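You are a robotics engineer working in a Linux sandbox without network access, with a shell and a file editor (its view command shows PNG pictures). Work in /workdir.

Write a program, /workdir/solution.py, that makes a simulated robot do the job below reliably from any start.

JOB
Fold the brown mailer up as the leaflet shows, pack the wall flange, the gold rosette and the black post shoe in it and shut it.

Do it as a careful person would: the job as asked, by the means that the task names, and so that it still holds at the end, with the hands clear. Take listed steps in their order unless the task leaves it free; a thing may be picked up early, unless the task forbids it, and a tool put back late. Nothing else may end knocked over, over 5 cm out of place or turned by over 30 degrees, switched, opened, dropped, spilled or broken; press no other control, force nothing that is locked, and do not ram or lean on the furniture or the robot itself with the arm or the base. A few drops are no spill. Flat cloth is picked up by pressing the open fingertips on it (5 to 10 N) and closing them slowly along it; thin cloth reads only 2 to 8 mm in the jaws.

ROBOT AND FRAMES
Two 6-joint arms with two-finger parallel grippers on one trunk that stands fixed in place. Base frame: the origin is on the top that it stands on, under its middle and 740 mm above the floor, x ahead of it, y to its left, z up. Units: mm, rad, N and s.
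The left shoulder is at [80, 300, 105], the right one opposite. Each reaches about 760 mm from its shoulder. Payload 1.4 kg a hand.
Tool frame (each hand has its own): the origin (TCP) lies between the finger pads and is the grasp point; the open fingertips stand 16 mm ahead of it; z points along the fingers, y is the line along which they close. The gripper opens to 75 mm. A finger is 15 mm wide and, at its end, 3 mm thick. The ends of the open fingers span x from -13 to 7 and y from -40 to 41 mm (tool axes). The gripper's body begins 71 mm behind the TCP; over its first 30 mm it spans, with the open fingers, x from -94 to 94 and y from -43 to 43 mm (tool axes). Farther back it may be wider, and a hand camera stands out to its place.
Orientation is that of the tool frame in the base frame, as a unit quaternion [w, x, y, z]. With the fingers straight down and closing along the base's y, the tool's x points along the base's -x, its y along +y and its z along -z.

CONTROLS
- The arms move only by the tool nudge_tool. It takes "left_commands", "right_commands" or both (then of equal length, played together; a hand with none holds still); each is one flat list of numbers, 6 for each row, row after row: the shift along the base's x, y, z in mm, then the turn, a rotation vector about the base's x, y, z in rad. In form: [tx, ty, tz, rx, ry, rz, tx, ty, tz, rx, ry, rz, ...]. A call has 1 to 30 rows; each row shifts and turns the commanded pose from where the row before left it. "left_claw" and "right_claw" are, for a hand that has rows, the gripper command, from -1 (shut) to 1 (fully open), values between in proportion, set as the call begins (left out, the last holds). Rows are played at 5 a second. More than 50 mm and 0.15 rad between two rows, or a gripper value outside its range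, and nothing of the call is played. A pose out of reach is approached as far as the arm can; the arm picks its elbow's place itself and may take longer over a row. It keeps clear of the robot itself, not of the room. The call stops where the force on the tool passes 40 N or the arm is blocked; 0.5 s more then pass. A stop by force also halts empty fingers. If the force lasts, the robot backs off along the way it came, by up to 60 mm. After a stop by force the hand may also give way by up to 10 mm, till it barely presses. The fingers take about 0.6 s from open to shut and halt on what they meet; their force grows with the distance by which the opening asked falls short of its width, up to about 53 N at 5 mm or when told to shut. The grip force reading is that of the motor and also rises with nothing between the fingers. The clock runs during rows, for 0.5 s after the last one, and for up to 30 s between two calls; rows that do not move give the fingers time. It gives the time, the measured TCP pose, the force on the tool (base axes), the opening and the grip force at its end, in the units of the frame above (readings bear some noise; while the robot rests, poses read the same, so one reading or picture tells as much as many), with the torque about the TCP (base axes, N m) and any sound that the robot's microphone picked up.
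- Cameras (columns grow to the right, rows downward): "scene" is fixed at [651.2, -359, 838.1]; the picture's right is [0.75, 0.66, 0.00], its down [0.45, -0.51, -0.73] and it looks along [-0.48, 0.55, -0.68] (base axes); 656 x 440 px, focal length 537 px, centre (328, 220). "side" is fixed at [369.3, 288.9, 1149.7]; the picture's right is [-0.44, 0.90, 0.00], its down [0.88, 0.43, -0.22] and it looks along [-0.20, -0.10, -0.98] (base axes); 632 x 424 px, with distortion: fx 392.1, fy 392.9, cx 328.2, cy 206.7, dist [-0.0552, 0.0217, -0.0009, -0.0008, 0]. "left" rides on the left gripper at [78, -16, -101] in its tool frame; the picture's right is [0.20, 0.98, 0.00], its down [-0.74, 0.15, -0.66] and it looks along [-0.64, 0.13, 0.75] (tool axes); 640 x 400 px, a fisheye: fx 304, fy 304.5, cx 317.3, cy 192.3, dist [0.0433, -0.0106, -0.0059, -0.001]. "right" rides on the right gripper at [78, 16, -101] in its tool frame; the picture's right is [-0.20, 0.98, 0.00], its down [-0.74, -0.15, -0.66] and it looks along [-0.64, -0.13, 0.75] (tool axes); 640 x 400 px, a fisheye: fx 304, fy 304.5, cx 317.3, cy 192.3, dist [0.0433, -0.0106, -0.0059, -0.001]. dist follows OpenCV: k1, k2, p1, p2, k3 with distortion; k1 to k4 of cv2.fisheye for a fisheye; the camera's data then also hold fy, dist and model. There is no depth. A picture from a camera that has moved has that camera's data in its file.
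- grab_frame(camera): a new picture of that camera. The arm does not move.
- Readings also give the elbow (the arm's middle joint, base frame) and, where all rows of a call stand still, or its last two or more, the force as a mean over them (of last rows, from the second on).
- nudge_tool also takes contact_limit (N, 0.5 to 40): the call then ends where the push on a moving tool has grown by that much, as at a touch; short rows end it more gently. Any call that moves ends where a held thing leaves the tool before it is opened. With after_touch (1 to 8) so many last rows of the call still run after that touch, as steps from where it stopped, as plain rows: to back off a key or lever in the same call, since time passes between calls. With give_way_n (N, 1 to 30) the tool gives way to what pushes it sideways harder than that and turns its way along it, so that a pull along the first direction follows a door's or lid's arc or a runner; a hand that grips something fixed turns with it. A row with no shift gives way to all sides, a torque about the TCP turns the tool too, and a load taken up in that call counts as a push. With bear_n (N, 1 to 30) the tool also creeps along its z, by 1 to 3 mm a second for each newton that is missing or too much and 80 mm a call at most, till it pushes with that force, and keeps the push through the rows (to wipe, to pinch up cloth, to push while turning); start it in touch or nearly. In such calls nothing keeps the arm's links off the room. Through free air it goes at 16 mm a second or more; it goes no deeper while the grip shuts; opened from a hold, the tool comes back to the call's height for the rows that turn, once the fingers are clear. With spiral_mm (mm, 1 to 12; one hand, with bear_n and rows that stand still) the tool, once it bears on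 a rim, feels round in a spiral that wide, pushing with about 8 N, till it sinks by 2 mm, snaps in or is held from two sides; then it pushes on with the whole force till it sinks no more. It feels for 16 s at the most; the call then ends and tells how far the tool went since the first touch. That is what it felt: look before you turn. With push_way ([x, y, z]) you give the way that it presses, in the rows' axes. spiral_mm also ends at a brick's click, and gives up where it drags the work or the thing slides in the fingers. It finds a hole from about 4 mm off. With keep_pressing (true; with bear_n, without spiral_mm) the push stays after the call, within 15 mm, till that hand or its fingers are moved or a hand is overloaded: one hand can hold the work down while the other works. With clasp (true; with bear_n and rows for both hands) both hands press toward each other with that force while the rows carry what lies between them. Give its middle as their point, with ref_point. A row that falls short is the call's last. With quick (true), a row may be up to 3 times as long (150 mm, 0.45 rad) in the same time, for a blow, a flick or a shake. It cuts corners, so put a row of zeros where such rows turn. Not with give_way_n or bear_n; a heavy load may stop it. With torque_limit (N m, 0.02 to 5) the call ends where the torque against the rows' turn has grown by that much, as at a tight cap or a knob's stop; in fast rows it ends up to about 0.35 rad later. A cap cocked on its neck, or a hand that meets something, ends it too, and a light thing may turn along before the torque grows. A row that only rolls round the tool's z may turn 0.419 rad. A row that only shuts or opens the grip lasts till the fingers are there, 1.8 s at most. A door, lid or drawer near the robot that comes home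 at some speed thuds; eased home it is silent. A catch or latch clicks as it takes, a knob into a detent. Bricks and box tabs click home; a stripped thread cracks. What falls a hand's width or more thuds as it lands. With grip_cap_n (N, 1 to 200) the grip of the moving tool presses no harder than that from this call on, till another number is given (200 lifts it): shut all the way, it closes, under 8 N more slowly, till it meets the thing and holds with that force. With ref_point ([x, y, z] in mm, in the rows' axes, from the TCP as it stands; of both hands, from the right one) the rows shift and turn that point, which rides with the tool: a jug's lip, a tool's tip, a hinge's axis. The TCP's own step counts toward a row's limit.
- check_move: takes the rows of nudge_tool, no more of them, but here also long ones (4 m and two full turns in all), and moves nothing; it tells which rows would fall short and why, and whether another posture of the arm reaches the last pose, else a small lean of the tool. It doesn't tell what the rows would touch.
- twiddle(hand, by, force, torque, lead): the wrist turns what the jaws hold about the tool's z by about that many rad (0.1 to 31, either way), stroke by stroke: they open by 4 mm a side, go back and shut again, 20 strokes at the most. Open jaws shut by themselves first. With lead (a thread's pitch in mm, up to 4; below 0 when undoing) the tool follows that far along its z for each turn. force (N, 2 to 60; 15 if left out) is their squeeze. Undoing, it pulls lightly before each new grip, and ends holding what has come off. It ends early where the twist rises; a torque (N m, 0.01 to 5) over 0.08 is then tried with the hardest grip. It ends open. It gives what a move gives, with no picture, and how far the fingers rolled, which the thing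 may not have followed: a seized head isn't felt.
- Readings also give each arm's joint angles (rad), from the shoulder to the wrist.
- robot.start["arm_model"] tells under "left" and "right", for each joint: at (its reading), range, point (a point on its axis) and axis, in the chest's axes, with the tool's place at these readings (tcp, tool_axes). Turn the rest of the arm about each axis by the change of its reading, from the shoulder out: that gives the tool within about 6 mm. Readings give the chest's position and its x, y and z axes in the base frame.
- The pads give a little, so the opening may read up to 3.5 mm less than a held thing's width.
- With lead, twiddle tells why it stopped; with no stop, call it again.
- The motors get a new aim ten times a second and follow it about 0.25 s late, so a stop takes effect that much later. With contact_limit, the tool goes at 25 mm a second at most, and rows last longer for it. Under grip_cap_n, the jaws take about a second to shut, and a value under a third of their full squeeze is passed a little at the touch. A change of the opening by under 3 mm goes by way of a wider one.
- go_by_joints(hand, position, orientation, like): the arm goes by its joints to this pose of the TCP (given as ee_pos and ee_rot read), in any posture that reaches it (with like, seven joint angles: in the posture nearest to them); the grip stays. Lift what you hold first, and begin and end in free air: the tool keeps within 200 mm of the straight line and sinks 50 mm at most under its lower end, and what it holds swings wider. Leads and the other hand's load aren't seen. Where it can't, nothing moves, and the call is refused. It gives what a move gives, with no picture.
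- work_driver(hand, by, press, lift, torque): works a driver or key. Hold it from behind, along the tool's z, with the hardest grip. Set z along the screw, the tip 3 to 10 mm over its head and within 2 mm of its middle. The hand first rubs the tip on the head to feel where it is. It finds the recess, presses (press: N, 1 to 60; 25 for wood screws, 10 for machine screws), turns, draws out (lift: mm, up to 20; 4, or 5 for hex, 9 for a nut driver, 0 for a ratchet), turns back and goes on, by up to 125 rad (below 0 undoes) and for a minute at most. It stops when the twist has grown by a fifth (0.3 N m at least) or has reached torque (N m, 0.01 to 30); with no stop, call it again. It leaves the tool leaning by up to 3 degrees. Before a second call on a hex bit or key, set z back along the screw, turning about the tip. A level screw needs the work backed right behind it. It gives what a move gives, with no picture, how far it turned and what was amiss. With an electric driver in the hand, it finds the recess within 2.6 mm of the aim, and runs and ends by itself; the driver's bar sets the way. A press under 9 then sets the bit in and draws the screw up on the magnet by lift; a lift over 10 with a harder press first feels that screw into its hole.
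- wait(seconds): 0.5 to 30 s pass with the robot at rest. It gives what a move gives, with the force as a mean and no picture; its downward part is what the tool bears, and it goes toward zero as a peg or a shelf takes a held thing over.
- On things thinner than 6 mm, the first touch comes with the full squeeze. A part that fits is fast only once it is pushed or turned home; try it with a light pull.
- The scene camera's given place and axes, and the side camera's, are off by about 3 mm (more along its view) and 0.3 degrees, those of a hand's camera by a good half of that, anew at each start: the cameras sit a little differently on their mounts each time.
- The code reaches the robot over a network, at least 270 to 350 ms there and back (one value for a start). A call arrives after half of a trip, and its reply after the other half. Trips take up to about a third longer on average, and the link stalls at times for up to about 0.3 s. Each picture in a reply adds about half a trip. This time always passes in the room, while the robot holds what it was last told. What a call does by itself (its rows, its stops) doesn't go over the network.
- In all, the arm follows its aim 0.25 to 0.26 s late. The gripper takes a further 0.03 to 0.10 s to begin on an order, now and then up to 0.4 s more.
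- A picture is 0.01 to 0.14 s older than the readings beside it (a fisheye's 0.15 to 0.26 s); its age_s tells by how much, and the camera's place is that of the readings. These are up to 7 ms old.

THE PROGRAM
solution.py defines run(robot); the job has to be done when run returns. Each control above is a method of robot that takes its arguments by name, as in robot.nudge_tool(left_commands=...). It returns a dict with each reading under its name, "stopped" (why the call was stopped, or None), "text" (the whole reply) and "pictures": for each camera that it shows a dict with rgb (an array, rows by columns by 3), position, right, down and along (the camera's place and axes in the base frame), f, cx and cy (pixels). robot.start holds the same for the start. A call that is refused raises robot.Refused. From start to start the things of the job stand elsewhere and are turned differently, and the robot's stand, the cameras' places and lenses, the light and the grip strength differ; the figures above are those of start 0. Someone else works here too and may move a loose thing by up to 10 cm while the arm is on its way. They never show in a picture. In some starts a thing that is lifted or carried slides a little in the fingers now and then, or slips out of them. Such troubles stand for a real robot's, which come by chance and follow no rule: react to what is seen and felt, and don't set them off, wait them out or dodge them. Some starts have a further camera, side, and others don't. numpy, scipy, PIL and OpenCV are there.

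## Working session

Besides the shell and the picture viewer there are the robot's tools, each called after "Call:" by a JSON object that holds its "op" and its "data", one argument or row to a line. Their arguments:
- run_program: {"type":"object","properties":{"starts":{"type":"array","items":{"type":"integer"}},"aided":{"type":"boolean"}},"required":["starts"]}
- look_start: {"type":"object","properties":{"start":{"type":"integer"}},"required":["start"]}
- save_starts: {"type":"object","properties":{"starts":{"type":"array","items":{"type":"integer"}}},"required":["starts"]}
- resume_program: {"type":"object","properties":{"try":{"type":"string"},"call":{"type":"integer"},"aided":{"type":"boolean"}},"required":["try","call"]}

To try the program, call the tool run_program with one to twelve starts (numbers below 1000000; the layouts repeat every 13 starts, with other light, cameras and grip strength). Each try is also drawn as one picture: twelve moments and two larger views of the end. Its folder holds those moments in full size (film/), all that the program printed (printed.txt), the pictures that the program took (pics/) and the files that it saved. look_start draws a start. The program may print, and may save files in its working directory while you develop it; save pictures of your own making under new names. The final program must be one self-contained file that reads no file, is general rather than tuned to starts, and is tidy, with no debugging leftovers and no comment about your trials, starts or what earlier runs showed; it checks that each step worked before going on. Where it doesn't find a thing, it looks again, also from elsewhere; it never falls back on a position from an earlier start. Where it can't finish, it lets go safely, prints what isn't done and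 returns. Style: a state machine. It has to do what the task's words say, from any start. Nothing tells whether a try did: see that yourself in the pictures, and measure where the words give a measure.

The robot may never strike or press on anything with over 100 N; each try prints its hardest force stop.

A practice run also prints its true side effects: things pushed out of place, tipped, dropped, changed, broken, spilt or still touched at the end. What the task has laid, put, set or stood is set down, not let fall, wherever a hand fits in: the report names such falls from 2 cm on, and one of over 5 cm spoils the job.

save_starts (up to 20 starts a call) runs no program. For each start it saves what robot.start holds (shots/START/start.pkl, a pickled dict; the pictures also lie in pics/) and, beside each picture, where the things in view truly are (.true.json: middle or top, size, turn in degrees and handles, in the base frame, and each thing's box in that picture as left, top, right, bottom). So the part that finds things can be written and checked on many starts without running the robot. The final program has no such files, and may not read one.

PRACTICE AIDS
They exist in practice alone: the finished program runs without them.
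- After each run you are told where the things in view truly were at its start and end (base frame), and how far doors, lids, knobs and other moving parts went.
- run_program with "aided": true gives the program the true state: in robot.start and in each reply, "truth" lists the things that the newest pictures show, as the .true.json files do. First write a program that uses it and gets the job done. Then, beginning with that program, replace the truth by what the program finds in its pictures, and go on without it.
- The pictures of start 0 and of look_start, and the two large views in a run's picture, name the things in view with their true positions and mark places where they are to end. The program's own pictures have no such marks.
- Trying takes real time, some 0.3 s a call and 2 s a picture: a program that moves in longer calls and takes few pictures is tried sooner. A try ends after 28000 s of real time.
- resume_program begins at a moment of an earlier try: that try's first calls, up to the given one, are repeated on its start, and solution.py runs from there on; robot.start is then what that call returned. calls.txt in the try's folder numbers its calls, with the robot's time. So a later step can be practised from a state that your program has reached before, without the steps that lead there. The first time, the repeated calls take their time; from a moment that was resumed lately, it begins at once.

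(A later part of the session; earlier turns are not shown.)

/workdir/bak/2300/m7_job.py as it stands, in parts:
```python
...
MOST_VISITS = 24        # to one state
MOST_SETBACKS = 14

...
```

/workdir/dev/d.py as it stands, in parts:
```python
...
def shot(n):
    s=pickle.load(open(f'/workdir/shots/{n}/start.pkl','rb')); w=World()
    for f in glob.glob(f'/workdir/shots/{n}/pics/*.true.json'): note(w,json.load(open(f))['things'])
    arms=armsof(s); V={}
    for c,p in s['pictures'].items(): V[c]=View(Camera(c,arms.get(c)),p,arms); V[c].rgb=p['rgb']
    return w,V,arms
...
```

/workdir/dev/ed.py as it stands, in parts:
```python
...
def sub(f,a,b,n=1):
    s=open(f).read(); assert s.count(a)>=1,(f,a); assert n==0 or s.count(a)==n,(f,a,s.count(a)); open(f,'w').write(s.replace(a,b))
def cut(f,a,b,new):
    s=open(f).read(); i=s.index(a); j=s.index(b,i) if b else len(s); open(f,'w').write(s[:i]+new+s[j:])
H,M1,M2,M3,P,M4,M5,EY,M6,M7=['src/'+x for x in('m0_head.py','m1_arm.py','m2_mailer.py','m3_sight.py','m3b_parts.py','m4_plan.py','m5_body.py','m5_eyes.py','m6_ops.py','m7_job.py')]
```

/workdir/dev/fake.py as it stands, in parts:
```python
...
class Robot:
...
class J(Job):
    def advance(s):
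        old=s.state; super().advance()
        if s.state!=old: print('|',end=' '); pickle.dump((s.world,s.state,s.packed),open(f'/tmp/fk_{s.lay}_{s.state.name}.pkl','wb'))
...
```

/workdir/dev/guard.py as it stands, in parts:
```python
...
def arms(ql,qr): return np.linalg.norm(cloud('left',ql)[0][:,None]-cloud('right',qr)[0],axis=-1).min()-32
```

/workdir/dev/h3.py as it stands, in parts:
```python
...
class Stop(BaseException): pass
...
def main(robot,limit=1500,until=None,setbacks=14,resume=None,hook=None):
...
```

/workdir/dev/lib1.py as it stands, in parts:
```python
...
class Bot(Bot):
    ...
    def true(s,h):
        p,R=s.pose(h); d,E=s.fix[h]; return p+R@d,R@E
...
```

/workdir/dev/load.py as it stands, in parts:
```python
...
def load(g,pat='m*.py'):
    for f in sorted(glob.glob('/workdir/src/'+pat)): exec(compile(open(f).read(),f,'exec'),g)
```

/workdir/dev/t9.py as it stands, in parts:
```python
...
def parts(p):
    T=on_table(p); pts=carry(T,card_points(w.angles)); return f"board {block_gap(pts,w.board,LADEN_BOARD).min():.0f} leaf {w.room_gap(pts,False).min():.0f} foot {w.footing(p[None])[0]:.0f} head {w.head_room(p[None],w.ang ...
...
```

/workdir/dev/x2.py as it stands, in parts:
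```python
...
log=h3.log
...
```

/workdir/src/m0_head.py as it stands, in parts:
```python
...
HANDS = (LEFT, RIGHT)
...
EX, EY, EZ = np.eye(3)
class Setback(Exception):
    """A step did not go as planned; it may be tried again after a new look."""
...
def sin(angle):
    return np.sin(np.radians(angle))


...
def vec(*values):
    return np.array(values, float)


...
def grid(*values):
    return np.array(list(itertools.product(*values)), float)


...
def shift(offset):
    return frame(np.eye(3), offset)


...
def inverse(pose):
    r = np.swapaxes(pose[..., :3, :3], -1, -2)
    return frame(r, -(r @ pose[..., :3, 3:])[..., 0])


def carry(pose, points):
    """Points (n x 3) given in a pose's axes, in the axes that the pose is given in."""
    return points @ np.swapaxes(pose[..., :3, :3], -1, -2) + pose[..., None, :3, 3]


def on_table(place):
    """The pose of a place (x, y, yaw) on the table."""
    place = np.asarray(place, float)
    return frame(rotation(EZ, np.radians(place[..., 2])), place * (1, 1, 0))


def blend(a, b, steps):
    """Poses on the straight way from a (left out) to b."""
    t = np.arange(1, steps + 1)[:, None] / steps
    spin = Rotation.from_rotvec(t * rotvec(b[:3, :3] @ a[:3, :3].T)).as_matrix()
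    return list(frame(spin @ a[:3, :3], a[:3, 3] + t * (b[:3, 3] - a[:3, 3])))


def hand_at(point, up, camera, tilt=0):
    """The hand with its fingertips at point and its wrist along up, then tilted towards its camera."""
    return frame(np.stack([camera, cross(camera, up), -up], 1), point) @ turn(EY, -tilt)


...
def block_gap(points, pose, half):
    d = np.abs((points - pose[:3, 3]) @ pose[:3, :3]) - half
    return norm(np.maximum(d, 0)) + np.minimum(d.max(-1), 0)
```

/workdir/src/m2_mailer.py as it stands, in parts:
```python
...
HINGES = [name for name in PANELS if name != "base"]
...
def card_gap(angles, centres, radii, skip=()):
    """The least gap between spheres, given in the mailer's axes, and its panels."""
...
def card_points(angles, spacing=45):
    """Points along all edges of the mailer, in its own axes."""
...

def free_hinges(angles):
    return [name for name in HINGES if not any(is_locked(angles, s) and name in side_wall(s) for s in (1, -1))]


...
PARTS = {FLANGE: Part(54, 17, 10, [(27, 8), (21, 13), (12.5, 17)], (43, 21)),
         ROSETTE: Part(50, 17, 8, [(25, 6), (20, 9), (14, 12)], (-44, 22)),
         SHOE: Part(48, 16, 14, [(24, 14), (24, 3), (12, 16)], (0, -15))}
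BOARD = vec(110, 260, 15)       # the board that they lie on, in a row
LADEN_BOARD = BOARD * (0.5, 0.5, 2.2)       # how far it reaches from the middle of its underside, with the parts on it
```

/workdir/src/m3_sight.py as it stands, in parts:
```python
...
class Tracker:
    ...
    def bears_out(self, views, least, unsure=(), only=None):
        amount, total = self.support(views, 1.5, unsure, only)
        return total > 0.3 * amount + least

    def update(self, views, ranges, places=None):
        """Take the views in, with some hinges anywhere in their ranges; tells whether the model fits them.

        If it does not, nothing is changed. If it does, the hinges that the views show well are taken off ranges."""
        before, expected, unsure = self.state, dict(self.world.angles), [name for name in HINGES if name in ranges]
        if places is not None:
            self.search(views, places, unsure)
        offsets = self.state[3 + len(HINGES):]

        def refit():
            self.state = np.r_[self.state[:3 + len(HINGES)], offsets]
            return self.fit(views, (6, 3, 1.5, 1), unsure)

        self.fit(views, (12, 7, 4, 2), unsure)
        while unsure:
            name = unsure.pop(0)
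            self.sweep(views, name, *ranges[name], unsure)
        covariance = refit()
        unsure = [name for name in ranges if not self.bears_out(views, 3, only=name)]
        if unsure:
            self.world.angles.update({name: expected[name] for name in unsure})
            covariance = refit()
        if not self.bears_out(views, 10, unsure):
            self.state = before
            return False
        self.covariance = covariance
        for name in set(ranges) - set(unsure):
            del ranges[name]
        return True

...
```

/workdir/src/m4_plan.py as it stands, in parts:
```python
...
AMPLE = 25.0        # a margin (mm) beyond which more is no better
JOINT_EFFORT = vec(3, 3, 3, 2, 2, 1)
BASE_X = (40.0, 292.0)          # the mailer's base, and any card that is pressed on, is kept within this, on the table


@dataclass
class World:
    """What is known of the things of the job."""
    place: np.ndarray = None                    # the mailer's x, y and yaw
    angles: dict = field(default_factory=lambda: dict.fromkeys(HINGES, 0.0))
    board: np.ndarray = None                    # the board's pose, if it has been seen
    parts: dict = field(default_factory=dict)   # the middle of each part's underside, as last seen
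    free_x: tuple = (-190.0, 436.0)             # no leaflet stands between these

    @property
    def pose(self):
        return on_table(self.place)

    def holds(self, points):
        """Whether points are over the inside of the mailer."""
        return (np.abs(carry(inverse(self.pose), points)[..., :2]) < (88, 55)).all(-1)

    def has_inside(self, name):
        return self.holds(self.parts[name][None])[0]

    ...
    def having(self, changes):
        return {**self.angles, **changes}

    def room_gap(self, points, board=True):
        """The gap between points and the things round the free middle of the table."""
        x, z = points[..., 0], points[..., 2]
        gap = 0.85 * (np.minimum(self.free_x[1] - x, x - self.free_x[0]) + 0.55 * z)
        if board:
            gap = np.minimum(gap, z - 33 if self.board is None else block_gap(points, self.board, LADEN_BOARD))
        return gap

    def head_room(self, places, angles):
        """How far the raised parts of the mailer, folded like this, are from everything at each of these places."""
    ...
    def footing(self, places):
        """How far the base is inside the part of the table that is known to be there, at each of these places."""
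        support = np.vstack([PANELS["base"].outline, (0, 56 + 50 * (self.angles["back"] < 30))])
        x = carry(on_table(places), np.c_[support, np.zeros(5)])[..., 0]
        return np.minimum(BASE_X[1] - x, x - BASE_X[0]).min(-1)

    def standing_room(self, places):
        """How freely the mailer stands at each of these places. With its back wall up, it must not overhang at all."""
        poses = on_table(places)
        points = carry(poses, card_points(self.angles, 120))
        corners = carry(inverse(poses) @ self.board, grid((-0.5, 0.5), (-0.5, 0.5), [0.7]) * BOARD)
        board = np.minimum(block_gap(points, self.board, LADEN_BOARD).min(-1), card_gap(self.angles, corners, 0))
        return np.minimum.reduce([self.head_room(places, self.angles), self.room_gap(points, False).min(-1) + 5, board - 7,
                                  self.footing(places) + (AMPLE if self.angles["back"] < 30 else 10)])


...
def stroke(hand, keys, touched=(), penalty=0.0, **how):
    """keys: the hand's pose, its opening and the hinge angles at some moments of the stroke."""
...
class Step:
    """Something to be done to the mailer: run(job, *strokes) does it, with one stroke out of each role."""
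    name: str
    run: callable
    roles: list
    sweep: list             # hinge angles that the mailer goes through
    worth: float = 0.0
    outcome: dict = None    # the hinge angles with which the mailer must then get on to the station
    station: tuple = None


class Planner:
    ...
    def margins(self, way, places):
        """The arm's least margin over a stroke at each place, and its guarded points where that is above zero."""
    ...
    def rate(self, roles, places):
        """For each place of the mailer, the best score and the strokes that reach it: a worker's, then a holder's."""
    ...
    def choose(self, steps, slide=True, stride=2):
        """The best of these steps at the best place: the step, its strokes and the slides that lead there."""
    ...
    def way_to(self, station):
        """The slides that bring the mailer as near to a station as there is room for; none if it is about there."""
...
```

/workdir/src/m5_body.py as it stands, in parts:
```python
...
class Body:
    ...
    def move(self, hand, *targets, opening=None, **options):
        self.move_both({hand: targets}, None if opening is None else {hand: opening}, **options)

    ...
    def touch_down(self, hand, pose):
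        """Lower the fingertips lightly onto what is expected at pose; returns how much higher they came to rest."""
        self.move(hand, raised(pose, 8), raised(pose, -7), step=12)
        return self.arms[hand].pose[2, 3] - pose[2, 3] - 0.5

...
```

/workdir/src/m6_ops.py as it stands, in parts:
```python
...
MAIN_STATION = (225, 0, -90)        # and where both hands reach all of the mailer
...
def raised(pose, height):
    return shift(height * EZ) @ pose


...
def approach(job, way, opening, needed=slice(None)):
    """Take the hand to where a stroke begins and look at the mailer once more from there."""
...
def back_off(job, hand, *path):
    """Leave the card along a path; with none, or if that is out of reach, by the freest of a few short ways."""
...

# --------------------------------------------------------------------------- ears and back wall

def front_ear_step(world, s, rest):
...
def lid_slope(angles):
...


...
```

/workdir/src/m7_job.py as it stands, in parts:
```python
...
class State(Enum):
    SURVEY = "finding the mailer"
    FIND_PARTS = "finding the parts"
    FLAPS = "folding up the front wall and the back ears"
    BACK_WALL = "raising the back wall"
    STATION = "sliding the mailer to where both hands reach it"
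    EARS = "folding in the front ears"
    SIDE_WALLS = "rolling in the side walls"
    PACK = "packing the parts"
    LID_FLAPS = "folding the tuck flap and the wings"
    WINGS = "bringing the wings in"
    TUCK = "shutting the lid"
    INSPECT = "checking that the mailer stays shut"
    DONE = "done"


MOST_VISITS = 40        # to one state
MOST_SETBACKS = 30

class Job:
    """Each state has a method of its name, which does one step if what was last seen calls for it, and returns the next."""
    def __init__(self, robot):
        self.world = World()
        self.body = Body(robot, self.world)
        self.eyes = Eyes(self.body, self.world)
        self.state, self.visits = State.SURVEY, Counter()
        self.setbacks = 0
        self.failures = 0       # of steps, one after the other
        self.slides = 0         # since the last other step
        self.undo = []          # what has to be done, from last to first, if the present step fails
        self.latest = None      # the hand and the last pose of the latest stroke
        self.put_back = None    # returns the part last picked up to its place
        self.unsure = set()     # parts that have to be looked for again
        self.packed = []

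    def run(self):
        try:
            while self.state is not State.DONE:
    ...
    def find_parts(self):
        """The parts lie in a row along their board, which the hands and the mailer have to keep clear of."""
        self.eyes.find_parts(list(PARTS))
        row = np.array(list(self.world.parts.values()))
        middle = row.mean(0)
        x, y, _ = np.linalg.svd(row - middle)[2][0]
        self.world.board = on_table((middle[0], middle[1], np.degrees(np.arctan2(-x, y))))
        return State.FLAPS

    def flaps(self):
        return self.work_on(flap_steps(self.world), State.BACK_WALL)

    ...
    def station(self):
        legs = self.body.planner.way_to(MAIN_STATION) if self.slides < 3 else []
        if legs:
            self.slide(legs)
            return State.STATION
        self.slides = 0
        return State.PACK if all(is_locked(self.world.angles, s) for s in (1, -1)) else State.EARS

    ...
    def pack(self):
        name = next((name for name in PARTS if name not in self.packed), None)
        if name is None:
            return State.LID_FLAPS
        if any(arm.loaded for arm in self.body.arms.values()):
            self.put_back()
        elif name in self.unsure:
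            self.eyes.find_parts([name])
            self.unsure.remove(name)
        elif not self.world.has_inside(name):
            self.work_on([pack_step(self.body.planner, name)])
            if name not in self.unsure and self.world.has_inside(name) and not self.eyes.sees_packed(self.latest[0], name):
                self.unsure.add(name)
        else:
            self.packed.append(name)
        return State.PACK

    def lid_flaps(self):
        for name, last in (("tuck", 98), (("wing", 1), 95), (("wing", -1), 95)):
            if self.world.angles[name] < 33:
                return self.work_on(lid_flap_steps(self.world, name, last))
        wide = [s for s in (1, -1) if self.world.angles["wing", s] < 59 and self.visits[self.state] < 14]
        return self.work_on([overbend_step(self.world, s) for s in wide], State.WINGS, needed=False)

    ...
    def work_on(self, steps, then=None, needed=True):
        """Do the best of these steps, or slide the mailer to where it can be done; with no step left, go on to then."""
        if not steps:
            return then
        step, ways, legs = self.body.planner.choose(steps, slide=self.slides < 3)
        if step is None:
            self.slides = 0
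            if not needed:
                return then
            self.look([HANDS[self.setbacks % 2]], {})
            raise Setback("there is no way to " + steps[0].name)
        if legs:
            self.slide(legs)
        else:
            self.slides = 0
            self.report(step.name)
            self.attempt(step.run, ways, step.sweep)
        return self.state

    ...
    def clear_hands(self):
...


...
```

```bash
cd /workdir; cat dev/h3.py; cat dev/x2.py | head -60; cat dev/fake.py; cat dev/ed.py; cat dev/r1.py | head -30; cat solution.py
```

```text
"""dev harness for the whole program: logging, estimate against truth, pickles for resuming"""
import sys,traceback,os
os.environ['OMP_NUM_THREADS']='1'; os.environ['OPENBLAS_NUM_THREADS']='1'
sys.path.insert(0,'/workdir/dev')
from d import *
import d
cv2.setNumThreads(1)
LOG=open('log.txt','w'); T0=time.time()
def log(*a): print(*a,file=LOG,flush=True)
class Stop(BaseException): pass
def tips(j,h):
    a=j.body.arms[h]; B=np.eye(4) if j.world.place is None else j.world.pose; P=inverse(B)@a.pose; t=carry(P,np.array([[0,a.opening/2,0],[0,-a.opening/2,0]]))
    f=lambda v,d=0:','.join(f'{x:.{d}f}' for x in v)
    return f"{h[0].upper()} ({f(t[0,:2])},{t[0,2]:.1f})({f(t[1,:2])},{t[1,2]:.1f}) u({f(-P[:3,2],2).replace('0.','.')}) F({f(B[:3,:3].T@a.force)}) w{a.opening:.1f} g{j.body.reply.get(h+'_grip_force',0):.0f}"
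def desc(ch): return ' | '.join(f'{w.hand} m{w.merit:.0f} '+' '.join(short(v) if k=='name' else f'{k}={v:.0f}' for k,v in w.how.items() if k=='name' or np.isscalar(v) and k not in('opening','approach','thickness','span','part'))+f' {w.poses[1][:3,3].round()}' for w in ch)
def callers():
    f=sys._getframe(); N=[]
    while f:
        if '/src/' in f.f_code.co_filename and 'm5_body' not in f.f_code.co_filename or f.f_code.co_name in('travel','park'): N.append(f.f_code.co_name)
        f=f.f_back
    return '<'.join(N[:2])
class Spy:
    def __init__(s,r): s.r=r; s.n=0; s.start=dict(r.start); s.Refused=r.Refused; s.last=r.start; s.true=World(); s.seen=set(); s.tilt=0; s.job=None; s.tt={}; s.take(r.start)
    def take(s,r):
        T=r.get('truth') or []; s.seen|=note(s.true,T)
        for t in T:
            s.tt[t['name']]=t
            if t['name']=='brown mailer': s.tilt=t['tilt']
    def __getattr__(s,n):
        def f(**k):
            if time.time()-T0>s.limit: raise Stop('wall time')
            r=getattr(s.r,n)(**k); s.n+=1; s.text=r['text']
            if 'left_ee_pos' in r: s.last=r
            if n=='nudge_tool':
                s.seen=set()
                ex={a:str(b)[:110] for a,b in r.items() if b and('out of reach' in a or a=='stopped' or 'sound' in a or 'heard' in a)}
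                b=s.job.body; c=b.clicks; b.read(r); b.clicks=c; log('  .',s.n,callers(),*[tips(s.job,h) for h in HANDS if h+'_commands' in k],ex or '')
            if n=='check_move' and 'fall short' in r['text']: log('  .',s.n,r['text'][:300])
            if n=='grab_frame':
                c=k['camera']; p=r['pictures'][c]; s.take(r)
                pickle.dump(dict(cam=c,tag=callers(),pic=p,truth=r.get('truth'),read={a:b for a,b in s.last.items() if a not in('pictures','truth','text')}),open(f'p{s.n:03d}.pkl','wb'))
            return r
        return f
def state(j,tag):
    w,t=j.world,S.true
    if w.place is None: return
    free=free_hinges(w.angles); A=[]
    for n in HINGES:
        a=w.angles[n]
        if n in S.seen and abs(a-t.angles[n])>4 and (n in free or abs(a-t.angles[n])>12): A.append(f'{short(n)}={a:.0f}/{t.angles[n]:.0f}!')
        elif abs(a)>3 and n in free: A.append(f'{short(n)}={a:.0f}'+('' if n in S.seen else '?'))
    e='' if 'base' not in S.seen else 'err %.0f,%.0f,%.1f'%(*(w.place-t.place)[:2],wrap(w.place[2]-t.place[2]))
    log(f"  = {S.n} t{S.last['time_s']:.0f} {tag} ({w.place[0]:.0f},{w.place[1]:.0f},{wrap(w.place[2]):.0f})",e,f'TILT {S.tilt}' if abs(S.tilt)>2 else '',*A)
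def wrapm(cls,name,after):
    old=getattr(cls,name)
    def f(s,*a,**k):
        r=old(s,*a,**k); after(s,r,*a,**k); return r
    setattr(cls,name,f)
def _upd(s,views,ranges,places=None,old=Tracker.update):
    before=list(ranges); t=time.process_time(); snap=(s.state,s.covariance.copy(),dict(ranges),S.n)
    ok=old(s,views,ranges,places); am,tot=s.support(views,1.5)
    log('  u',S.n,''.join(v.camera.name[:2] for v in views),'ok' if ok else 'FAIL','search' if places is not None else '',f'{tot:.0f}/{am:.0f}',[short(n) for n in before] or '','left',[short(n) for n in ranges] or '',f'{time.process_time()-t:.1f}s')
    pickle.dump(snap,open(f'u{S.n:03d}{"s" if places is not None else ""}.pkl','wb'))
    return ok
def _fp(views,name,spots,old=d.find_part):
    spot,fit=old(views,name,spots); t=S.true.parts.get(name)
    log('  p',S.n,''.join(v.camera.name[:2] for v in views),name,spot,f'{fit:.2f}','' if t is None else f'err {spot-t}'); return spot,fit
wrapm(Eyes,'look',lambda s,r,*a:state(S.job,'look'))
wrapm(Eyes,'survey',lambda s,r,**k:(state(S.job,'survey'),log('  cal',*[f'{np.degrees(a.offsets[:6])} {a.offsets[6:]}' for a in s.body.arms.values()])))
def _rt(s,r,hand,goal):
    q=[s.arms[hand].q]+r; m=s.free_margin(hand,np.vstack([q[0]]+[along(a,b,np.arange(1,31)/30) for a,b in zip(q,q[1:])]))
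    if m.min()<min(0,m[0]-4,m[-1]-4): log('!! ROUTE',S.n,hand,f'{m[0]:.0f} {m.min():.0f} {m[-1]:.0f}')
wrapm(Planner,'route',_rt)
class J(Job):
    def advance(s):
        r=s.body.robot; s.body.robot=None; rep=s.body.reply; s.body.reply={k:v for k,v in rep.items() if k not in('pictures',)}; s.undo=[]
        pickle.dump(s,open(f'j{S.n:03d}.pkl','wb')); s.body.robot=r
        if s.state!=getattr(s,'old',None): log('##',S.n,s.state.name,f"t{S.last['time_s']:.0f} wall{time.time()-T0:.0f} cpu{time.process_time():.0f}"); s.old=s.state
        if s.state.name==S.until: raise Stop('until')
        if 30<abs(S.tilt): raise Stop('tipped')
        super().advance()
    def attempt(s,run,ways,sweep=()):
        if isinstance(run,partial): P=run.args[0][-1]; log('>',S.n,'slide',ways[0].hand,short(ways[0].how.get('name','wall')),f'({P[0]:.0f},{P[1]:.0f},{wrap(P[2]):.0f})')
        else: log('>',S.n,run.__name__,f'{s.body.planner.rate([[x] for x in ways],s.world.place[None])[0][0]:.0f}',desc(ways))
        super().attempt(run,ways,sweep)
def main(robot,limit=1500,until=None,setbacks=14,resume=None,hook=None):
    global S
    d.print=lambda *a:(None if ' s  ' in a[0] and 'setback' not in a[0] else log('!!',S.n,*a)); Tracker.update=_upd; d.find_part=_fp
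    S=Spy(robot); S.limit=limit; S.until=until; d.MOST_SETBACKS=setbacks
    start=int(os.getcwd().split('start')[-1].split('_')[0])
    if robot.start['time_s']<1: j=J(S)
    else:
        f=resume[start]; f=f'/workdir/runs/{f[0]:03d}_start{start}/j{f[1]:03d}.pkl'; j=pickle.load(open(f,'rb')); j.body.robot=S; S.n=resume[start][1]; S.last=j.body.reply; j.old=None; j.setbacks=0; j.visits.clear()
    S.job=j
    try:
        if hook: hook(j)
        j.run()
    except Stop as e: log('STOP',e)
    except Exception as e: log('CRASH',traceback.format_exc()[-1500:])
    log('END',S.n,j.state.name,f"t{S.last['time_s']:.0f} wall{time.time()-T0:.0f} cpu{time.process_time():.0f} setbacks {j.setbacks} rss{__import__('resource').getrusage(0).ru_maxrss//1000}")
import h3,os
from d import *
import d
log=h3.log
def T(j,tag=''):
    h3.S.seen=set()
    for c in('side','scene'):
        if c in j.eyes.cameras: j.body.robot.grab_frame(camera=c)
    a=h3.S.true.angles; f=lambda n:f"{short(n)}={a[n]:.0f}{'' if n in h3.S.seen else '?'}"
    log('  T',h3.S.n,tag,*[f(n) for n in ['front','back','lid','tuck',('wing',1),('wing',-1)]],h3.S.true.place,'tilt',h3.S.tilt)
def A(j,pick=None):
    w=j.world; body=j.body; step=wings_step(w)
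    if pick: step.roles=[[x for x in r if pick(x.how)] for r in step.roles]
    step,ways,legs=body.planner.choose([step],slide=False); log(h3.desc(ways))
    body.park(OTHER[ways[-1].hand])
    for way in reversed(ways): approach(j,way,way.how['opening'])
    poses={way.hand:w.pose@way.poses for way in ways}; log(w.place)
    body.move_both({h:p[1:2] for h,p in poses.items()}); T(j,'beside')
    body.move_both({h:[p[2]]*4 for h,p in poses.items()},step=8); T(j,'in')
    for h in HANDS: j.body.robot.grab_frame(camera=h)
    for k in(2,3,4):
        for i in range(3):
            body.move_both({h:[blend(p[k],p[k+1],3)[i]] for h,p in poses.items()},step=8); T(j,f'{k}.{i+1}')
    raise h3.Stop('end')
def B(j):
    j.state=State.LID_FLAPS
    old=j.body.wait
    def wait(s):
        old(s)
        if s>=5: T(j,'held')
    Body.wait=lambda self,s,o=Body.wait:(o(self,s),T(j,'held') if s>=5 else 0)[0]
def C(j):
    j.state=State.LID_FLAPS
    def bring(job,*ways):
        body=job.body
        for way in reversed(ways): approach(job,way,way.how['opening'])
        poses={way.hand:job.world.pose@way.poses for way in ways}
        body.move_both({h:p[1:2] for h,p in poses.items()})
        body.move_both({h:[p[2]]*4 for h,p in poses.items()},step=8); T(j,'in')
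        for k in range(2,7):
            n=2 if k<5 else 1
            for i in range(n):
                body.move_both({h:[blend(p[k],p[k+1],n)[i]] for h,p in poses.items()},step=8); T(j,f'{k}.{i+1}')
        body.move_both({h:p[8:] for h,p in poses.items()},step=15)
        job.world.angles.update(sloping(job.world.angles, 52) | {("wing", s): 88.0 for s in (1, -1)})
    d.bring_wings_in=bring
    def play(self,*a,o=Body.play,**k):
        r=o(self,*a,**k)
        if j.state==State.TUCK and h3.callers().startswith('tuck_in') and 'travel' not in h3.callers(): T(j)
        return r
    Body.play=play
    d.MOST_SETBACKS=1
def D(j):
    if int(os.getcwd().split('start')[-1]) in (15603,15607):
        old=Job.tuck
        def tuck(s):
            if s.visits[s.state]==1:
                log('forced outside'); return s.work_on([shut_step(s.world)])
            return old(s)
        Job.tuck=tuck
"""offline run of the state machine on a perfect kinematic robot"""
from d import *
import d
START=pickle.load(open('/workdir/shots/0/start.pkl','rb'))
class Robot:
    class Refused(Exception): pass
    def __init__(s):
        s.start=START; s.T={}; s.w={h:75. for h in HANDS}; s.n=0; s.t=0
        for h in HANDS:
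            w,x,y,z=START[h+'_ee_rot']; s.T[h]=frame(Rotation.from_quat([x,y,z,w]).as_matrix(),START[h+'_ee_pos'])
    def reply(s):
        r=dict(time_s=s.t,stopped=None,text='',heard='click click')
        for h in HANDS:
            x,y,z,w=Rotation.from_matrix(s.T[h][:3,:3]).as_quat(); r.update({h+'_ee_rot':[w,x,y,z],h+'_ee_pos':s.T[h][:3,3].copy(),h+'_gripper_width':s.w[h],h+'_ft_force':[0,0,0],h+'_grip_force':50,h+'_joint angles':np.insert(backward(h,s.T[h]@TCP_TO_TIPS)[0],2,0)})
        return r
    def wait(s,seconds): s.n+=1; s.t+=seconds+.4; return s.reply()
    def check_move(s,**k): s.n+=1; s.t+=.4; return s.reply()
    def nudge_tool(s,**k):
        s.n+=1; f=sys._getframe(); L={}
        while f: L.setdefault(f.f_code.co_name,f.f_locals); f=f.f_back
        for h in HANDS:
            if h+'_commands' in k:
                R=np.reshape(k[h+'_commands'],(-1,6)); assert len(R)<=30 and norm(R[:,:3]).max()<50 and norm(R[:,3:]).max()<.15
                for r in R: s.T[h]=frame(Rotation.from_rotvec(r[3:]).as_matrix()@s.T[h][:3,:3],s.T[h][:3,3]+r[:3])
            if h+'_claw' in k:
                s.w[h]=(k[h+'_claw']+1)*37.5
                if s.w[h]<1: s.w[h]=L['prise']['span'] if 'prise' in L else L['pinch']['thickness']-.7 if 'pinch' in L else PARTS[L['pick_up']['name']].width-1 if 'pick_up' in L else 9 if 'roll_in' in L else 2.3
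        s.t+=.9+.2*len(R); return s.reply()
class FakeEyes(Eyes):
    def view(s,name): s.body.robot.t+=.6; v=View.__new__(View); v.camera=s.cameras[name]; v.q=v.camera.arm and v.camera.arm.q; return v
    def survey(s,with_hands):
        s.tracker=Tracker(s.world,list(s.cameras.values())); s.world.place=TRUE.place+DP
        for h in HANDS: s.body.park(h)
    def look(s,hands,ranges):
        if not s.view_of(hands[0],s.mailer_points()): print('[no vantage]',end='')
    def confirm(s,h): pass
    def confirm_part(s,h,n): pass
    def find_parts(s,names): s.world.parts.update({n:TRUE.parts[n] for n in names})
    def sees_packed(s,h,n): return True
Job.report=lambda s,t:print(t) if 'setback' in t else 0
d.Eyes=FakeEyes; d.MOST_SETBACKS=0
def _rt(s,hand,goal,old=Planner.route):
    r=old(s,hand,goal); q=[s.arms[hand].q]+r; m=s.free_margin(hand,np.vstack([q[0]]+[along(a,b,np.arange(1,31)/30) for a,b in zip(q,q[1:])]))
    if m.min()<min(0,m[0]-4,m[-1]-4): print('[ROUTE',hand[0],f'{m[0]:.0f} {m.min():.0f} {m[-1]:.0f}]',end=' ')
    return r
Planner.route=_rt
class J(Job):
    def advance(s):
        old=s.state; super().advance()
        if s.state!=old: print('|',end=' '); pickle.dump((s.world,s.state,s.packed),open(f'/tmp/fk_{s.lay}_{s.state.name}.pkl','wb'))
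    def attempt(s,run,ways,sweep=()):
        h=ways[0].how; p=s.body.planner; w=s.world
        if isinstance(run,partial): P=run.args[0][-1]; print(f"{ways[0].hand[0]}>({P[0]:.0f},{P[1]:.0f},{wrap(P[2]):.0f})",end=' ',flush=True)
        else: print(f"{run.__name__.replace('fold_','')[:6]}{short(h['name']) if 'name' in h else ''}:{''.join(x.hand[0] for x in ways)}{p.rate([[x] for x in ways],w.place[None])[0][0]:.0f}",end=' ',flush=True)
        super().attempt(run,ways,sweep)
def go(lay,dp=(0,0,0),stop=None):
    global TRUE,DP
    TRUE=shot(lay)[0]; DP=vec(*dp)
    for k in range(3):
        if len(TRUE.parts)<3: TRUE.parts.update(shot(lay+13)[0].parts)
    r=Robot(); j=J(r); j.lay=lay; t=time.time(); print(lay,TRUE.place,end=' ')
    if os.environ.get('FROM'):
        j.advance(); w,j.state,j.packed=pickle.load(open(f"/tmp/fk_{lay}_{os.environ['FROM']}.pkl",'rb')); j.world.__dict__.update(w.__dict__)
    stop=stop or os.environ.get('TO')
    if stop:
        while j.state!=State[stop] and j.setbacks<1: j.advance()
    else: j.run()
    print(f'   calls {r.n} sim {r.t:.0f}s cpu {time.time()-t:.0f}s',flush=True); return j
if __name__=='__main__':
    for a in sys.argv[1:]: go(int(a))
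import os; os.chdir('/workdir')
def sub(f,a,b,n=1):
    s=open(f).read(); assert s.count(a)>=1,(f,a); assert n==0 or s.count(a)==n,(f,a,s.count(a)); open(f,'w').write(s.replace(a,b))
def cut(f,a,b,new):
    s=open(f).read(); i=s.index(a); j=s.index(b,i) if b else len(s); open(f,'w').write(s[:i]+new+s[j:])
H,M1,M2,M3,P,M4,M5,EY,M6,M7=['src/'+x for x in('m0_head.py','m1_arm.py','m2_mailer.py','m3_sight.py','m3b_parts.py','m4_plan.py','m5_body.py','m5_eyes.py','m6_ops.py','m7_job.py')]
"""replay of a tracker update of a run"""
import sys; sys.path.insert(0,'/workdir/dev')
import os; os.environ['OMP_NUM_THREADS']='1'
cwd=os.getcwd(); os.chdir('/tmp')
import h3
from d import *
import d
os.chdir(cwd)
def jobat(run,start,n):
    D=f'/workdir/runs/{run:03d}_start{start}'; k=max(x for x in (int(os.path.basename(f)[1:-4]) for f in glob.glob(D+'/j*.pkl')) if x<=n)
    return pickle.load(open(f'{D}/j{k:03d}.pkl','rb')),D
def pic(j,D,n):
    p=pickle.load(open(f'{D}/p{n:03d}.pkl','rb'))
    for h,a in armsof(p['read']).items(): j.body.arms[h].q=a.q; j.body.arms[h].opening=a.opening
    v=View(j.eyes.cameras[p['cam']],p['pic'],j.body.arms); v.rgb=p['pic']['rgb']; v.n=n; v.truth=p['truth']; return v
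def upd(run,start,n,count,s=''):
    """job as before update n, its last count views, ranges, true world"""
    j,D=jobat(run,start,n); st,cov,ranges,_=pickle.load(open(f'{D}/u{n:03d}{s}.pkl','rb')); T=j.eyes.tracker; T.state=st; T.covariance=cov
    N=[k for k in range(n+1) if os.path.exists(f'{D}/p{k:03d}.pkl')][-count:]; V=[pic(j,D,k) for k in N]; t=World(); seen=set()
    for v in V: seen|=note(t,v.truth or [])
    return j,V,ranges,t,seen
def show(j,V,cols=2,scale=.8,angles=None,out='/workdir/v/a.png'): sheet([draw(v,j.world.place,angles or j.world.angles,label=f'{v.n} {v.camera.name}') for v in V],cols,out,scale)
import sys; sys.path.insert(0,'/workdir/dev')
import h3,x2
def run(robot): h3.main(robot,limit=1380,setbacks=11,until='PACK',hook=x2.E)
```

```bash
cd /workdir; cp -r src bak/089pre; cat > dev/e1.py <<'E'
from ed import *
cut(M4,'    def standing_room(self, places):','\n\n@dataclass\nclass Stroke','''    def board_gap(self, places):
        """How far the mailer is from the board at each of these places."""
        poses = on_table(places)
        points = carry(poses, card_points(self.angles, 120))
        corners = carry(inverse(poses) @ self.board, grid((-0.5, 0.5), (-0.5, 0.5), [0.7]) * BOARD)
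        return np.minimum(block_gap(points, self.board, LADEN_BOARD).min(-1), card_gap(self.angles, corners, 0))

    def standing_room(self, places):
        """How freely the mailer stands at each of these places. With its back wall up, it must not overhang at all."""
        points = carry(on_table(places), card_points(self.angles, 120))
        return np.minimum.reduce([self.head_room(places, self.angles), self.room_gap(points, False).min(-1) + 5,
                                  self.board_gap(places) - 7, self.footing(places) + (AMPLE if self.angles["back"] < 30 else 10)])
''')
sub(M6,'''# --------------------------------------------------------------------------- ears and back wall
''','''# ----------------------------------------------------------------------------------- the board

def station_beside(world):
    """The main station, or the nearest place to it at which the finished mailer is well clear of the board."""
    places = MAIN_STATION - np.outer(np.arange(0, 120, 5), np.sign(world.board[1, 3]) * EY)
    return places[np.minimum(replace(world, angles=dict.fromkeys(HINGES, 90.0)).board_gap(places), 20).argmax()]


def room_wanted(world, station):
    """How far the board has to go along its length for a hand to get round the open side flaps at the station."""
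    distances, angles = np.arange(0, 300, 10), world.having({"back": 45})
    gaps = [replace(world, board=world.board @ shift(far * EY), angles=angles).board_gap(station[None])[0] for far in distances]
    return distances[np.minimum(gaps, 60).argmax()]


def board_step(world, distance):
    """Come down beyond one end of the board and push it along its length with the open fingertips."""
    s, ways = np.sign(distance), []
    course = [(-22 * s, 60), (-22 * s, 0), (0, 5), (distance / 2, 5), (distance, 5), (distance - 15 * s, 60)]
    for hand, (side, tilt) in itertools.product(HANDS, ((1, 0), (1, -15), (-1, 0), (-1, 15), (-1, 30))):
        against = hand_at(vec(0, -s * (BOARD[1] / 2 + 8), 7.5 * sin(abs(tilt))), EZ, s * side * EY, tilt)
        keys = [(inverse(world.pose) @ world.board @ shift((0, y, z)) @ against, 75, world.angles) for y, z in course]
        ways.append(stroke(hand, keys, penalty=abs(tilt) / 10, part="board", s=s))
    return Step("push the board", push_board, [ways], [world.angles], fixed=True)


def push_board(job, way):
    body, world, hand = job.body, job.world, way.hand
    _, beyond, against, _, pushed, clear = approach(job, way, 75)
    height, direction = body.touch_down(hand, beyond), way.how["s"] * world.board[:3, 1]
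    if height > 9:
        raise Setback("a fingertip has landed on the board")
    with suppress(Setback):
        path = [raised(beyond, 5), *blend(against, pushed, 8)]
        body.move(hand, *[raised(pose, height) for pose in path], step=15, contact_limit=25)
    travel = (body.arms[hand].pose - raised(against, height))[:3, 3]
    if travel @ direction < 5 or travel[2] > 7:
        raise Setback("the board has not moved")
    moved = (travel @ direction) * direction
    world.board = shift(moved) @ world.board
    world.parts.update({name: at + moved for name, at in world.parts.items() if not world.has_inside(name)})
    pose = shift(-15 * direction) @ body.arms[hand].pose
    back_off(job, hand, pose, raised(pose, 55))


# --------------------------------------------------------------------------- ears and back wall
''')
sub(M6,'_, beyond, against, _, pushed, clear =','_, beyond, against, _, pushed, _ =')
sub(M4,'''    station: tuple = None
''','''    station: tuple = None
    fixed: bool = False     # its strokes hold only for the present place of the mailer
''')
sub(M7,'''    FLAPS = "folding up the front''','''    MAKE_ROOM = "making room beside the board"
    FLAPS = "folding up the front''')
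sub(M7,'''    LID_FLAPS = "folding''','''    BOARD_BACK = "seeing to it that the board is in its place"
    LID_FLAPS = "folding''')
sub(M7,'MOST_SETBACKS = 30','MOST_SETBACKS = 14')
sub(M7,'''        self.packed = []
''','''        self.packed = []
        self.home = None        # the board's pose as it was found
        self.workplace = None   # the mailer's station
''')
cut(M7,'        x, y, _ = np.linalg.svd','    def flaps(self)','''        length = np.linalg.svd(row - middle)[2][0, :2]
        x, y = length * np.sign(length @ (middle - MAIN_STATION)[:2])
        self.world.board = on_table((middle[0], middle[1], np.degrees(np.arctan2(-x, y))))
        if self.home is None:
            self.home, self.workplace = self.world.board, station_beside(self.world)
        return State.MAKE_ROOM

    def make_room(self):
        """A board that is in the way is pushed aside, if a hand will be able to push it back."""
        world, distance = self.world, room_wanted(self.world, self.workplace)
        if distance < 40 or self.visits[self.state] > 3:
            return State.FLAPS
        later = replace(world, board=world.board @ shift(distance * EY))
        if not all(self.body.planner.rate(step.roles, world.place[None])[0][0] > 8
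                   for step in (board_step(world, distance), board_step(later, -distance))):
            return State.FLAPS
        self.work_on([board_step(world, distance)])
        return State.FIND_PARTS

''')
sub(M7,'way_to(MAIN_STATION)','way_to(self.workplace)')
sub(M7,'''        if name is None:
            return State.LID_FLAPS''','''        if name is None:
            return State.BOARD_BACK''')
sub(M7,'''    def lid_flaps(self):''','''    def board_back(self):
        """The board goes back as far as the mailer lets it."""
        world = self.world
        distance = (inverse(world.board) @ self.home)[1, 3]
        if abs(distance) < 25:
            return State.LID_FLAPS
        gap = replace(world, board=world.board @ shift(distance * EY)).board_gap(world.place[None])[0]
        if gap < 0 and self.visits[self.state] < 3:
            return State.STATION
        return self.work_on([board_step(world, distance + max(10 - gap, 0))])

    def lid_flaps(self):''')
sub(M7,'choose(steps, slide=self.slides < 3)','choose(steps, slide=self.slides < 3 and not steps[0].fixed)')
sub(M3,'''        if not self.bears_out(views, 10, unsure):
            self.state = before''','''        sunk = 30 < expected["back"] < 70 and "back" not in ranges and lid_slope(self.world.angles) - lid_slope(expected) > 10
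        if sunk or not self.bears_out(views, 10, unsure):       # a lid that sinks by itself has tipped the mailer over
            self.state = before''')
E
grep -n -A4 'def lid_slope' src/*.py; grep -n "EX, EY\|^EY\|def vec\|def shift" -A2 src/m0_head.py | head -20
```

```text
src/m6_ops.py:626:def lid_slope(angles):
src/m6_ops.py-627-    return 180 - angles["back"] - angles["lid"]
src/m6_ops.py-628-
src/m6_ops.py-629-
src/m6_ops.py-630-def sloping(angles, slope):
23:EX, EY, EZ = np.eye(3)
24-
25-
--
60:def vec(*values):
61-    return np.array(values, float)
62-
--
95:def shift(offset):
96-    return frame(np.eye(3), offset)
97-
```

```bash
cd /workdir; python3 dev/e1.py && cat > dev/e1.py <<'E'
from ed import *
cut(M7,'    def board_back(self):','    def lid_flaps(self):','''    def board_back(self):
        """The board goes back as far as leaves a finger's width to the mailer."""
        world = self.world
        distance = (inverse(world.board) @ self.home)[1, 3]
        if distance > -32:
            return State.LID_FLAPS
        short = max(10 - replace(world, board=world.board @ shift(distance * EY)).board_gap(world.place[None])[0], 0)
        return State.STATION if short > 20 else self.work_on([board_step(world, distance + short)])

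''')
sub(M6,'''def lid_slope(angles):
    return 180 - angles["back"] - angles["lid"]


''','')
sub(M2,'def free_hinges(angles):','''def lid_slope(angles):
    return 180 - angles["back"] - angles["lid"]


def free_hinges(angles):''')
sub('dev/fake.py','s.world.parts.update({n:TRUE.parts[n] for n in names})','s.world.parts.update({n:TRUE.parts[n] for n in names if n not in s.world.parts})')
E
python3 dev/e1.py; cat > /tmp/t1.py <<'E'
import sys; sys.path.insert(0,'/workdir/dev')
from fake import *
import fake
for lay in range(13):
    T=shot(lay)[0]
    for k in (13,26,39):
        if len(T.parts)<3:
            try: T.parts.update(shot(lay+k)[0].parts)
            except Exception: pass
    fake.TRUE=T; fake.DP=vec(0,0,0)
    r=Robot(); j=J(r); j.lay=lay; j.advance(); j.advance(); w=j.world
    dist=room_wanted(w,j.workplace)
    print(lay,w.board[:2,3].round(),w.board[:2,1].round(2),j.workplace,dist)
    if dist>=40:
        for far in (dist,dist+30,dist+60):
            later=replace(w,board=w.board@shift(far*EY))
            for step in (board_step(w,far),board_step(later,-far)):
                print('  ',far,[f"{x.hand[0]}{x.merit:.0f}/{j.body.planner.margins(x,w.place[None])[0][0]:.0f}" for x in step.roles[0]])
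E
./R /tmp/t1.py
```

```text
| | 0 [122. 546.] [-0.1  1. ] [225.   0. -90.] 0
| | 1 [ 61. 569.] [-0.1  1. ] [225.   0. -90.] 0
| | 2 [169. 593.] [0.4 0.9] [225.   0. -90.] 0
| | 3 [  9. 576.] [0.1 1. ] [225.   0. -90.] 0
| | 4 [ 93. 594.] [0.6 0.8] [225.   0. -90.] 0
| | 5 [101. 552.] [-0.8  0.6] [225.   0. -90.] 0
| | 6 [ 63. 609.] [-0.5  0.9] [225.   0. -90.] 0
| | 7 [ 199. -502.] [ 0.2 -1. ] [225.   0. -90.] 0
| | 8 [ 266. -207.] [-0.2 -1. ] [225.  50. -90.] 190
   190 ['l25/-99', 'l24/-99', 'l25/-99', 'l24/-99', 'l22/-99', 'r25/56', 'r24/3', 'r25/-99', 'r24/-99', 'r22/-99']
   190 ['l25/-99', 'l24/-99', 'l25/-99', 'l24/-99', 'l22/-99', 'r25/49', 'r24/27', 'r25/-99', 'r24/-99', 'r22/-99']
   220 ['l25/-99', 'l24/-99', 'l25/-99', 'l24/-99', 'l22/-99', 'r25/56', 'r24/3', 'r25/-99', 'r24/-99', 'r22/-99']
   220 ['l25/-99', 'l24/-99', 'l25/-99', 'l24/-99', 'l22/-99', 'r25/49', 'r24/17', 'r25/-99', 'r24/-99', 'r22/-99']
   250 ['l25/-99', 'l24/-99', 'l25/-99', 'l24/-99', 'l22/-99', 'r25/56', 'r24/3', 'r25/-99', 'r24/-99', 'r22/-99']
   250 ['l25/-99', 'l24/-99', 'l25/-99', 'l24/-99', 'l22/-99', 'r25/49', 'r24/5', 'r25/-99', 'r24/-99', 'r22/-99']
| | 9 [128. 570.] [-1.   0.1] [225.   0. -90.] 0
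| | 10 [171. 502.] [0.1 1. ] [225.   0. -90.] 0
| | 11 [ 307. -273.] [ 0.4 -0.9] [225.   0. -90.] 150
   150 ['l25/-99', 'l24/-99', 'l25/-99', 'l24/-99', 'l22/-99', 'r25/46', 'r24/54', 'r25/57', 'r24/22', 'r22/-99']
   150 ['l25/-99', 'l24/-99', 'l25/-99', 'l24/-99', 'l22/-99', 'r25/-99', 'r24/-99', 'r25/-99', 'r24/-99', 'r22/-99']
   180 ['l25/-99', 'l24/-99', 'l25/-99', 'l24/-99', 'l22/-99', 'r25/26', 'r24/54', 'r25/57', 'r24/22', 'r22/-99']
   180 ['l25/-99', 'l24/-99', 'l25/-99', 'l24/-99', 'l22/-99', 'r25/-99', 'r24/-99', 'r25/-99', 'r24/-99', 'r22/-99']
   210 ['l25/-99', 'l24/-99', 'l25/-99', 'l24/-99', 'l22/-99', 'r25/7', 'r24/35', 'r25/48', 'r24/22', 'r22/-99']
   210 ['l25/-99', 'l24/-99', 'l25/-99', 'l24/-99', 'l22/-99', 'r25/-99', 'r24/-99', 'r25/-99', 'r24/-99', 'r22/-99']
| | 12 [ 243. -500.] [ 0.8 -0.5] [225.   0. -90.] 0
```

```bash
cd /workdir; cat > dev/e1.py <<'E'
from ed import *
sub(M6,'for hand, (side, tilt) in itertools.product(HANDS, ((1, 0), (1, -15), (-1, 0), (-1, 15), (-1, 30))):','for hand, side, tilt in itertools.product(HANDS, (1, -1), (-25, -15, 0, 15)):')
E
python3 dev/e1.py; sed -i 's/for lay in range(13)/for lay in (8,11)/; s/(dist,dist+30,dist+60)/(dist-30,dist,dist+30)/; s/for x in step.roles\[0\]\]/for x in step.roles[0] if x.hand==RIGHT]/' /tmp/t1.py; ./R /tmp/t1.py; python3 - <<'E'
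import json,glob
for l in range(13):
    for f in sorted(glob.glob(f'shots/{l}/pics/*.true.json')):
        d=json.load(open(f)); it=d if isinstance(d,list) else d.get('things',d)
        t=[t for t in it if t['name']=='leaflet']
        if t: print(l,t[0]['centre'],t[0]['yaw'],sorted({t['name'] for t in it if 'mailer' not in t['name']}-{'leaflet','order board','wall flange','gold rosette','black post shoe'})); break
E
```

```text
| | 8 [ 266. -207.] [-0.2 -1. ] [225.  50. -90.] 190
   160 ['r22/-99', 'r24/3', 'r25/56', 'r24/76', 'r22/-99', 'r24/-99', 'r25/-99', 'r24/-99']
   160 ['r22/10', 'r24/35', 'r25/49', 'r24/49', 'r22/9', 'r24/-7', 'r25/-99', 'r24/-99']
   190 ['r22/-99', 'r24/3', 'r25/56', 'r24/63', 'r22/-99', 'r24/-99', 'r25/-99', 'r24/-99']
   190 ['r22/-1', 'r24/27', 'r25/49', 'r24/49', 'r22/-99', 'r24/-99', 'r25/-99', 'r24/-99']
   220 ['r22/-99', 'r24/3', 'r25/56', 'r24/57', 'r22/-99', 'r24/-99', 'r25/-99', 'r24/-99']
   220 ['r22/-99', 'r24/17', 'r25/49', 'r24/49', 'r22/-99', 'r24/-99', 'r25/-99', 'r24/-99']
| | 11 [ 307. -273.] [ 0.4 -0.9] [225.   0. -90.] 150
   120 ['r22/40', 'r24/54', 'r25/67', 'r24/32', 'r22/47', 'r24/59', 'r25/57', 'r24/22']
   120 ['r22/-99', 'r24/-99', 'r25/-28', 'r24/-14', 'r22/-99', 'r24/-99', 'r25/-99', 'r24/-99']
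   150 ['r22/40', 'r24/54', 'r25/46', 'r24/12', 'r22/40', 'r24/53', 'r25/57', 'r24/22']
   150 ['r22/-99', 'r24/-99', 'r25/-99', 'r24/-25', 'r22/-99', 'r24/-99', 'r25/-99', 'r24/-99']
   180 ['r22/40', 'r24/54', 'r25/26', 'r24/-6', 'r22/31', 'r24/42', 'r25/57', 'r24/22']
   180 ['r22/-99', 'r24/-99', 'r25/-99', 'r24/-35', 'r22/-99', 'r24/-99', 'r25/-99', 'r24/-99']
7 [532.0, -117.0, 133.0] -90.0 []
8 [538.0, 112.0, 133.0] -87.0 []
11 [540.0, 131.0, 133.0] -89.0 []
12 [540.0, -106.0, 133.0] -89.0 []
```

```bash
cd /workdir; cat > dev/e1.py <<'E'
from ed import *
sub(M6,'(1, -1), (-25, -15, 0, 15)):','(1, -1), (-15, 0, 15, 25)):')
sub(M4,'''    free_x: tuple = (-190.0, 436.0)             # no leaflet stands between these
''','')
sub(M4,'''BASE_X = (40.0, 292.0) ''','''FREE_X = (-190.0, 436.0)        # no leaflet stands between these
ASIDE = (420.0, 560.0)          # and this far to either side, the table is free this far ahead
BASE_X = (40.0, 292.0) ''')
sub(M4,'''        x, z = points[..., 0], points[..., 2]
        gap = 0.85 * (np.minimum(self.free_x[1] - x, x - self.free_x[0]) + 0.55 * z)
''','''        x, y, z = points[..., 0], points[..., 1], points[..., 2]
        ahead = np.maximum(FREE_X[1] - x, np.minimum(np.abs(y) - ASIDE[0], ASIDE[1] - x))
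        gap = 0.85 * (np.minimum(ahead, x - FREE_X[0]) + 0.55 * z)
''')
E
python3 dev/e1.py; grep -n free_x src/*.py dev/d.py; ./R /tmp/t1.py; cat >> dev/x2.py <<'E'
def G(j):
    def flaps(s):
        T=h3.S.tt; log('  T aside',T['order board']['centre'],T['order board']['yaw'],s.world.board[:2,3],{n:T[n]['centre'] for n in PARTS})
        s.world.place=vec(225,400,-90); keep=s.world.place
        return State.FLAPS
    def flaps(s):
        def tr(tag):
            for c in s.eyes.cameras: s.body.robot.grab_frame(camera=c)
            T=h3.S.tt; log('  T',tag,T['order board']['centre'],T['order board']['yaw'],s.world.board[:2,3],s.home[:2,3],{n:T[n]['centre'] for n in PARTS})
        tr('aside'); w=s.world
        s.work_on([board_step(w,(inverse(w.board)@s.home)[1,3]+25)]); s.clear_hands(); tr('back')
        raise h3.Stop('end')
    Job.flaps=flaps
E
cat > solution.py <<'E'
import sys; sys.path.insert(0,'/workdir/dev')
import h3,x2
def run(robot): h3.main(robot,limit=260,setbacks=3,hook=x2.G)
E
```

```text
| | 8 [ 266. -207.] [-0.2 -1. ] [225.  50. -90.] 190
   160 ['r24/3', 'r25/56', 'r24/76', 'r22/71', 'r24/-99', 'r25/-99', 'r24/-99', 'r22/-99']
   160 ['r24/35', 'r25/49', 'r24/49', 'r22/51', 'r24/-7', 'r25/-99', 'r24/-99', 'r22/-99']
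   190 ['r24/3', 'r25/56', 'r24/63', 'r22/61', 'r24/-99', 'r25/-99', 'r24/-99', 'r22/-99']
   190 ['r24/27', 'r25/49', 'r24/49', 'r22/51', 'r24/-99', 'r25/-99', 'r24/-99', 'r22/-99']
   220 ['r24/3', 'r25/56', 'r24/57', 'r22/57', 'r24/-99', 'r25/-99', 'r24/-99', 'r22/-99']
   220 ['r24/17', 'r25/49', 'r24/49', 'r22/51', 'r24/-99', 'r25/-99', 'r24/-99', 'r22/-99']
| | 11 [ 307. -273.] [ 0.4 -0.9] [225.   0. -90.] 150
   120 ['r24/54', 'r25/67', 'r24/32', 'r22/6', 'r24/59', 'r25/57', 'r24/22', 'r22/-2']
   120 ['r24/-99', 'r25/11', 'r24/23', 'r22/23', 'r24/-99', 'r25/-99', 'r24/-99', 'r22/-99']
   150 ['r24/54', 'r25/46', 'r24/12', 'r22/-99', 'r24/53', 'r25/57', 'r24/22', 'r22/-2']
   150 ['r24/-99', 'r25/-99', 'r24/35', 'r22/34', 'r24/-99', 'r25/-99', 'r24/-99', 'r22/-99']
   180 ['r24/54', 'r25/26', 'r24/-6', 'r22/-99', 'r24/42', 'r25/57', 'r24/22', 'r22/-2']
   180 ['r24/-99', 'r25/-99', 'r24/39', 'r22/39', 'r24/-99', 'r25/-99', 'r24/-99', 'r22/-99']
```

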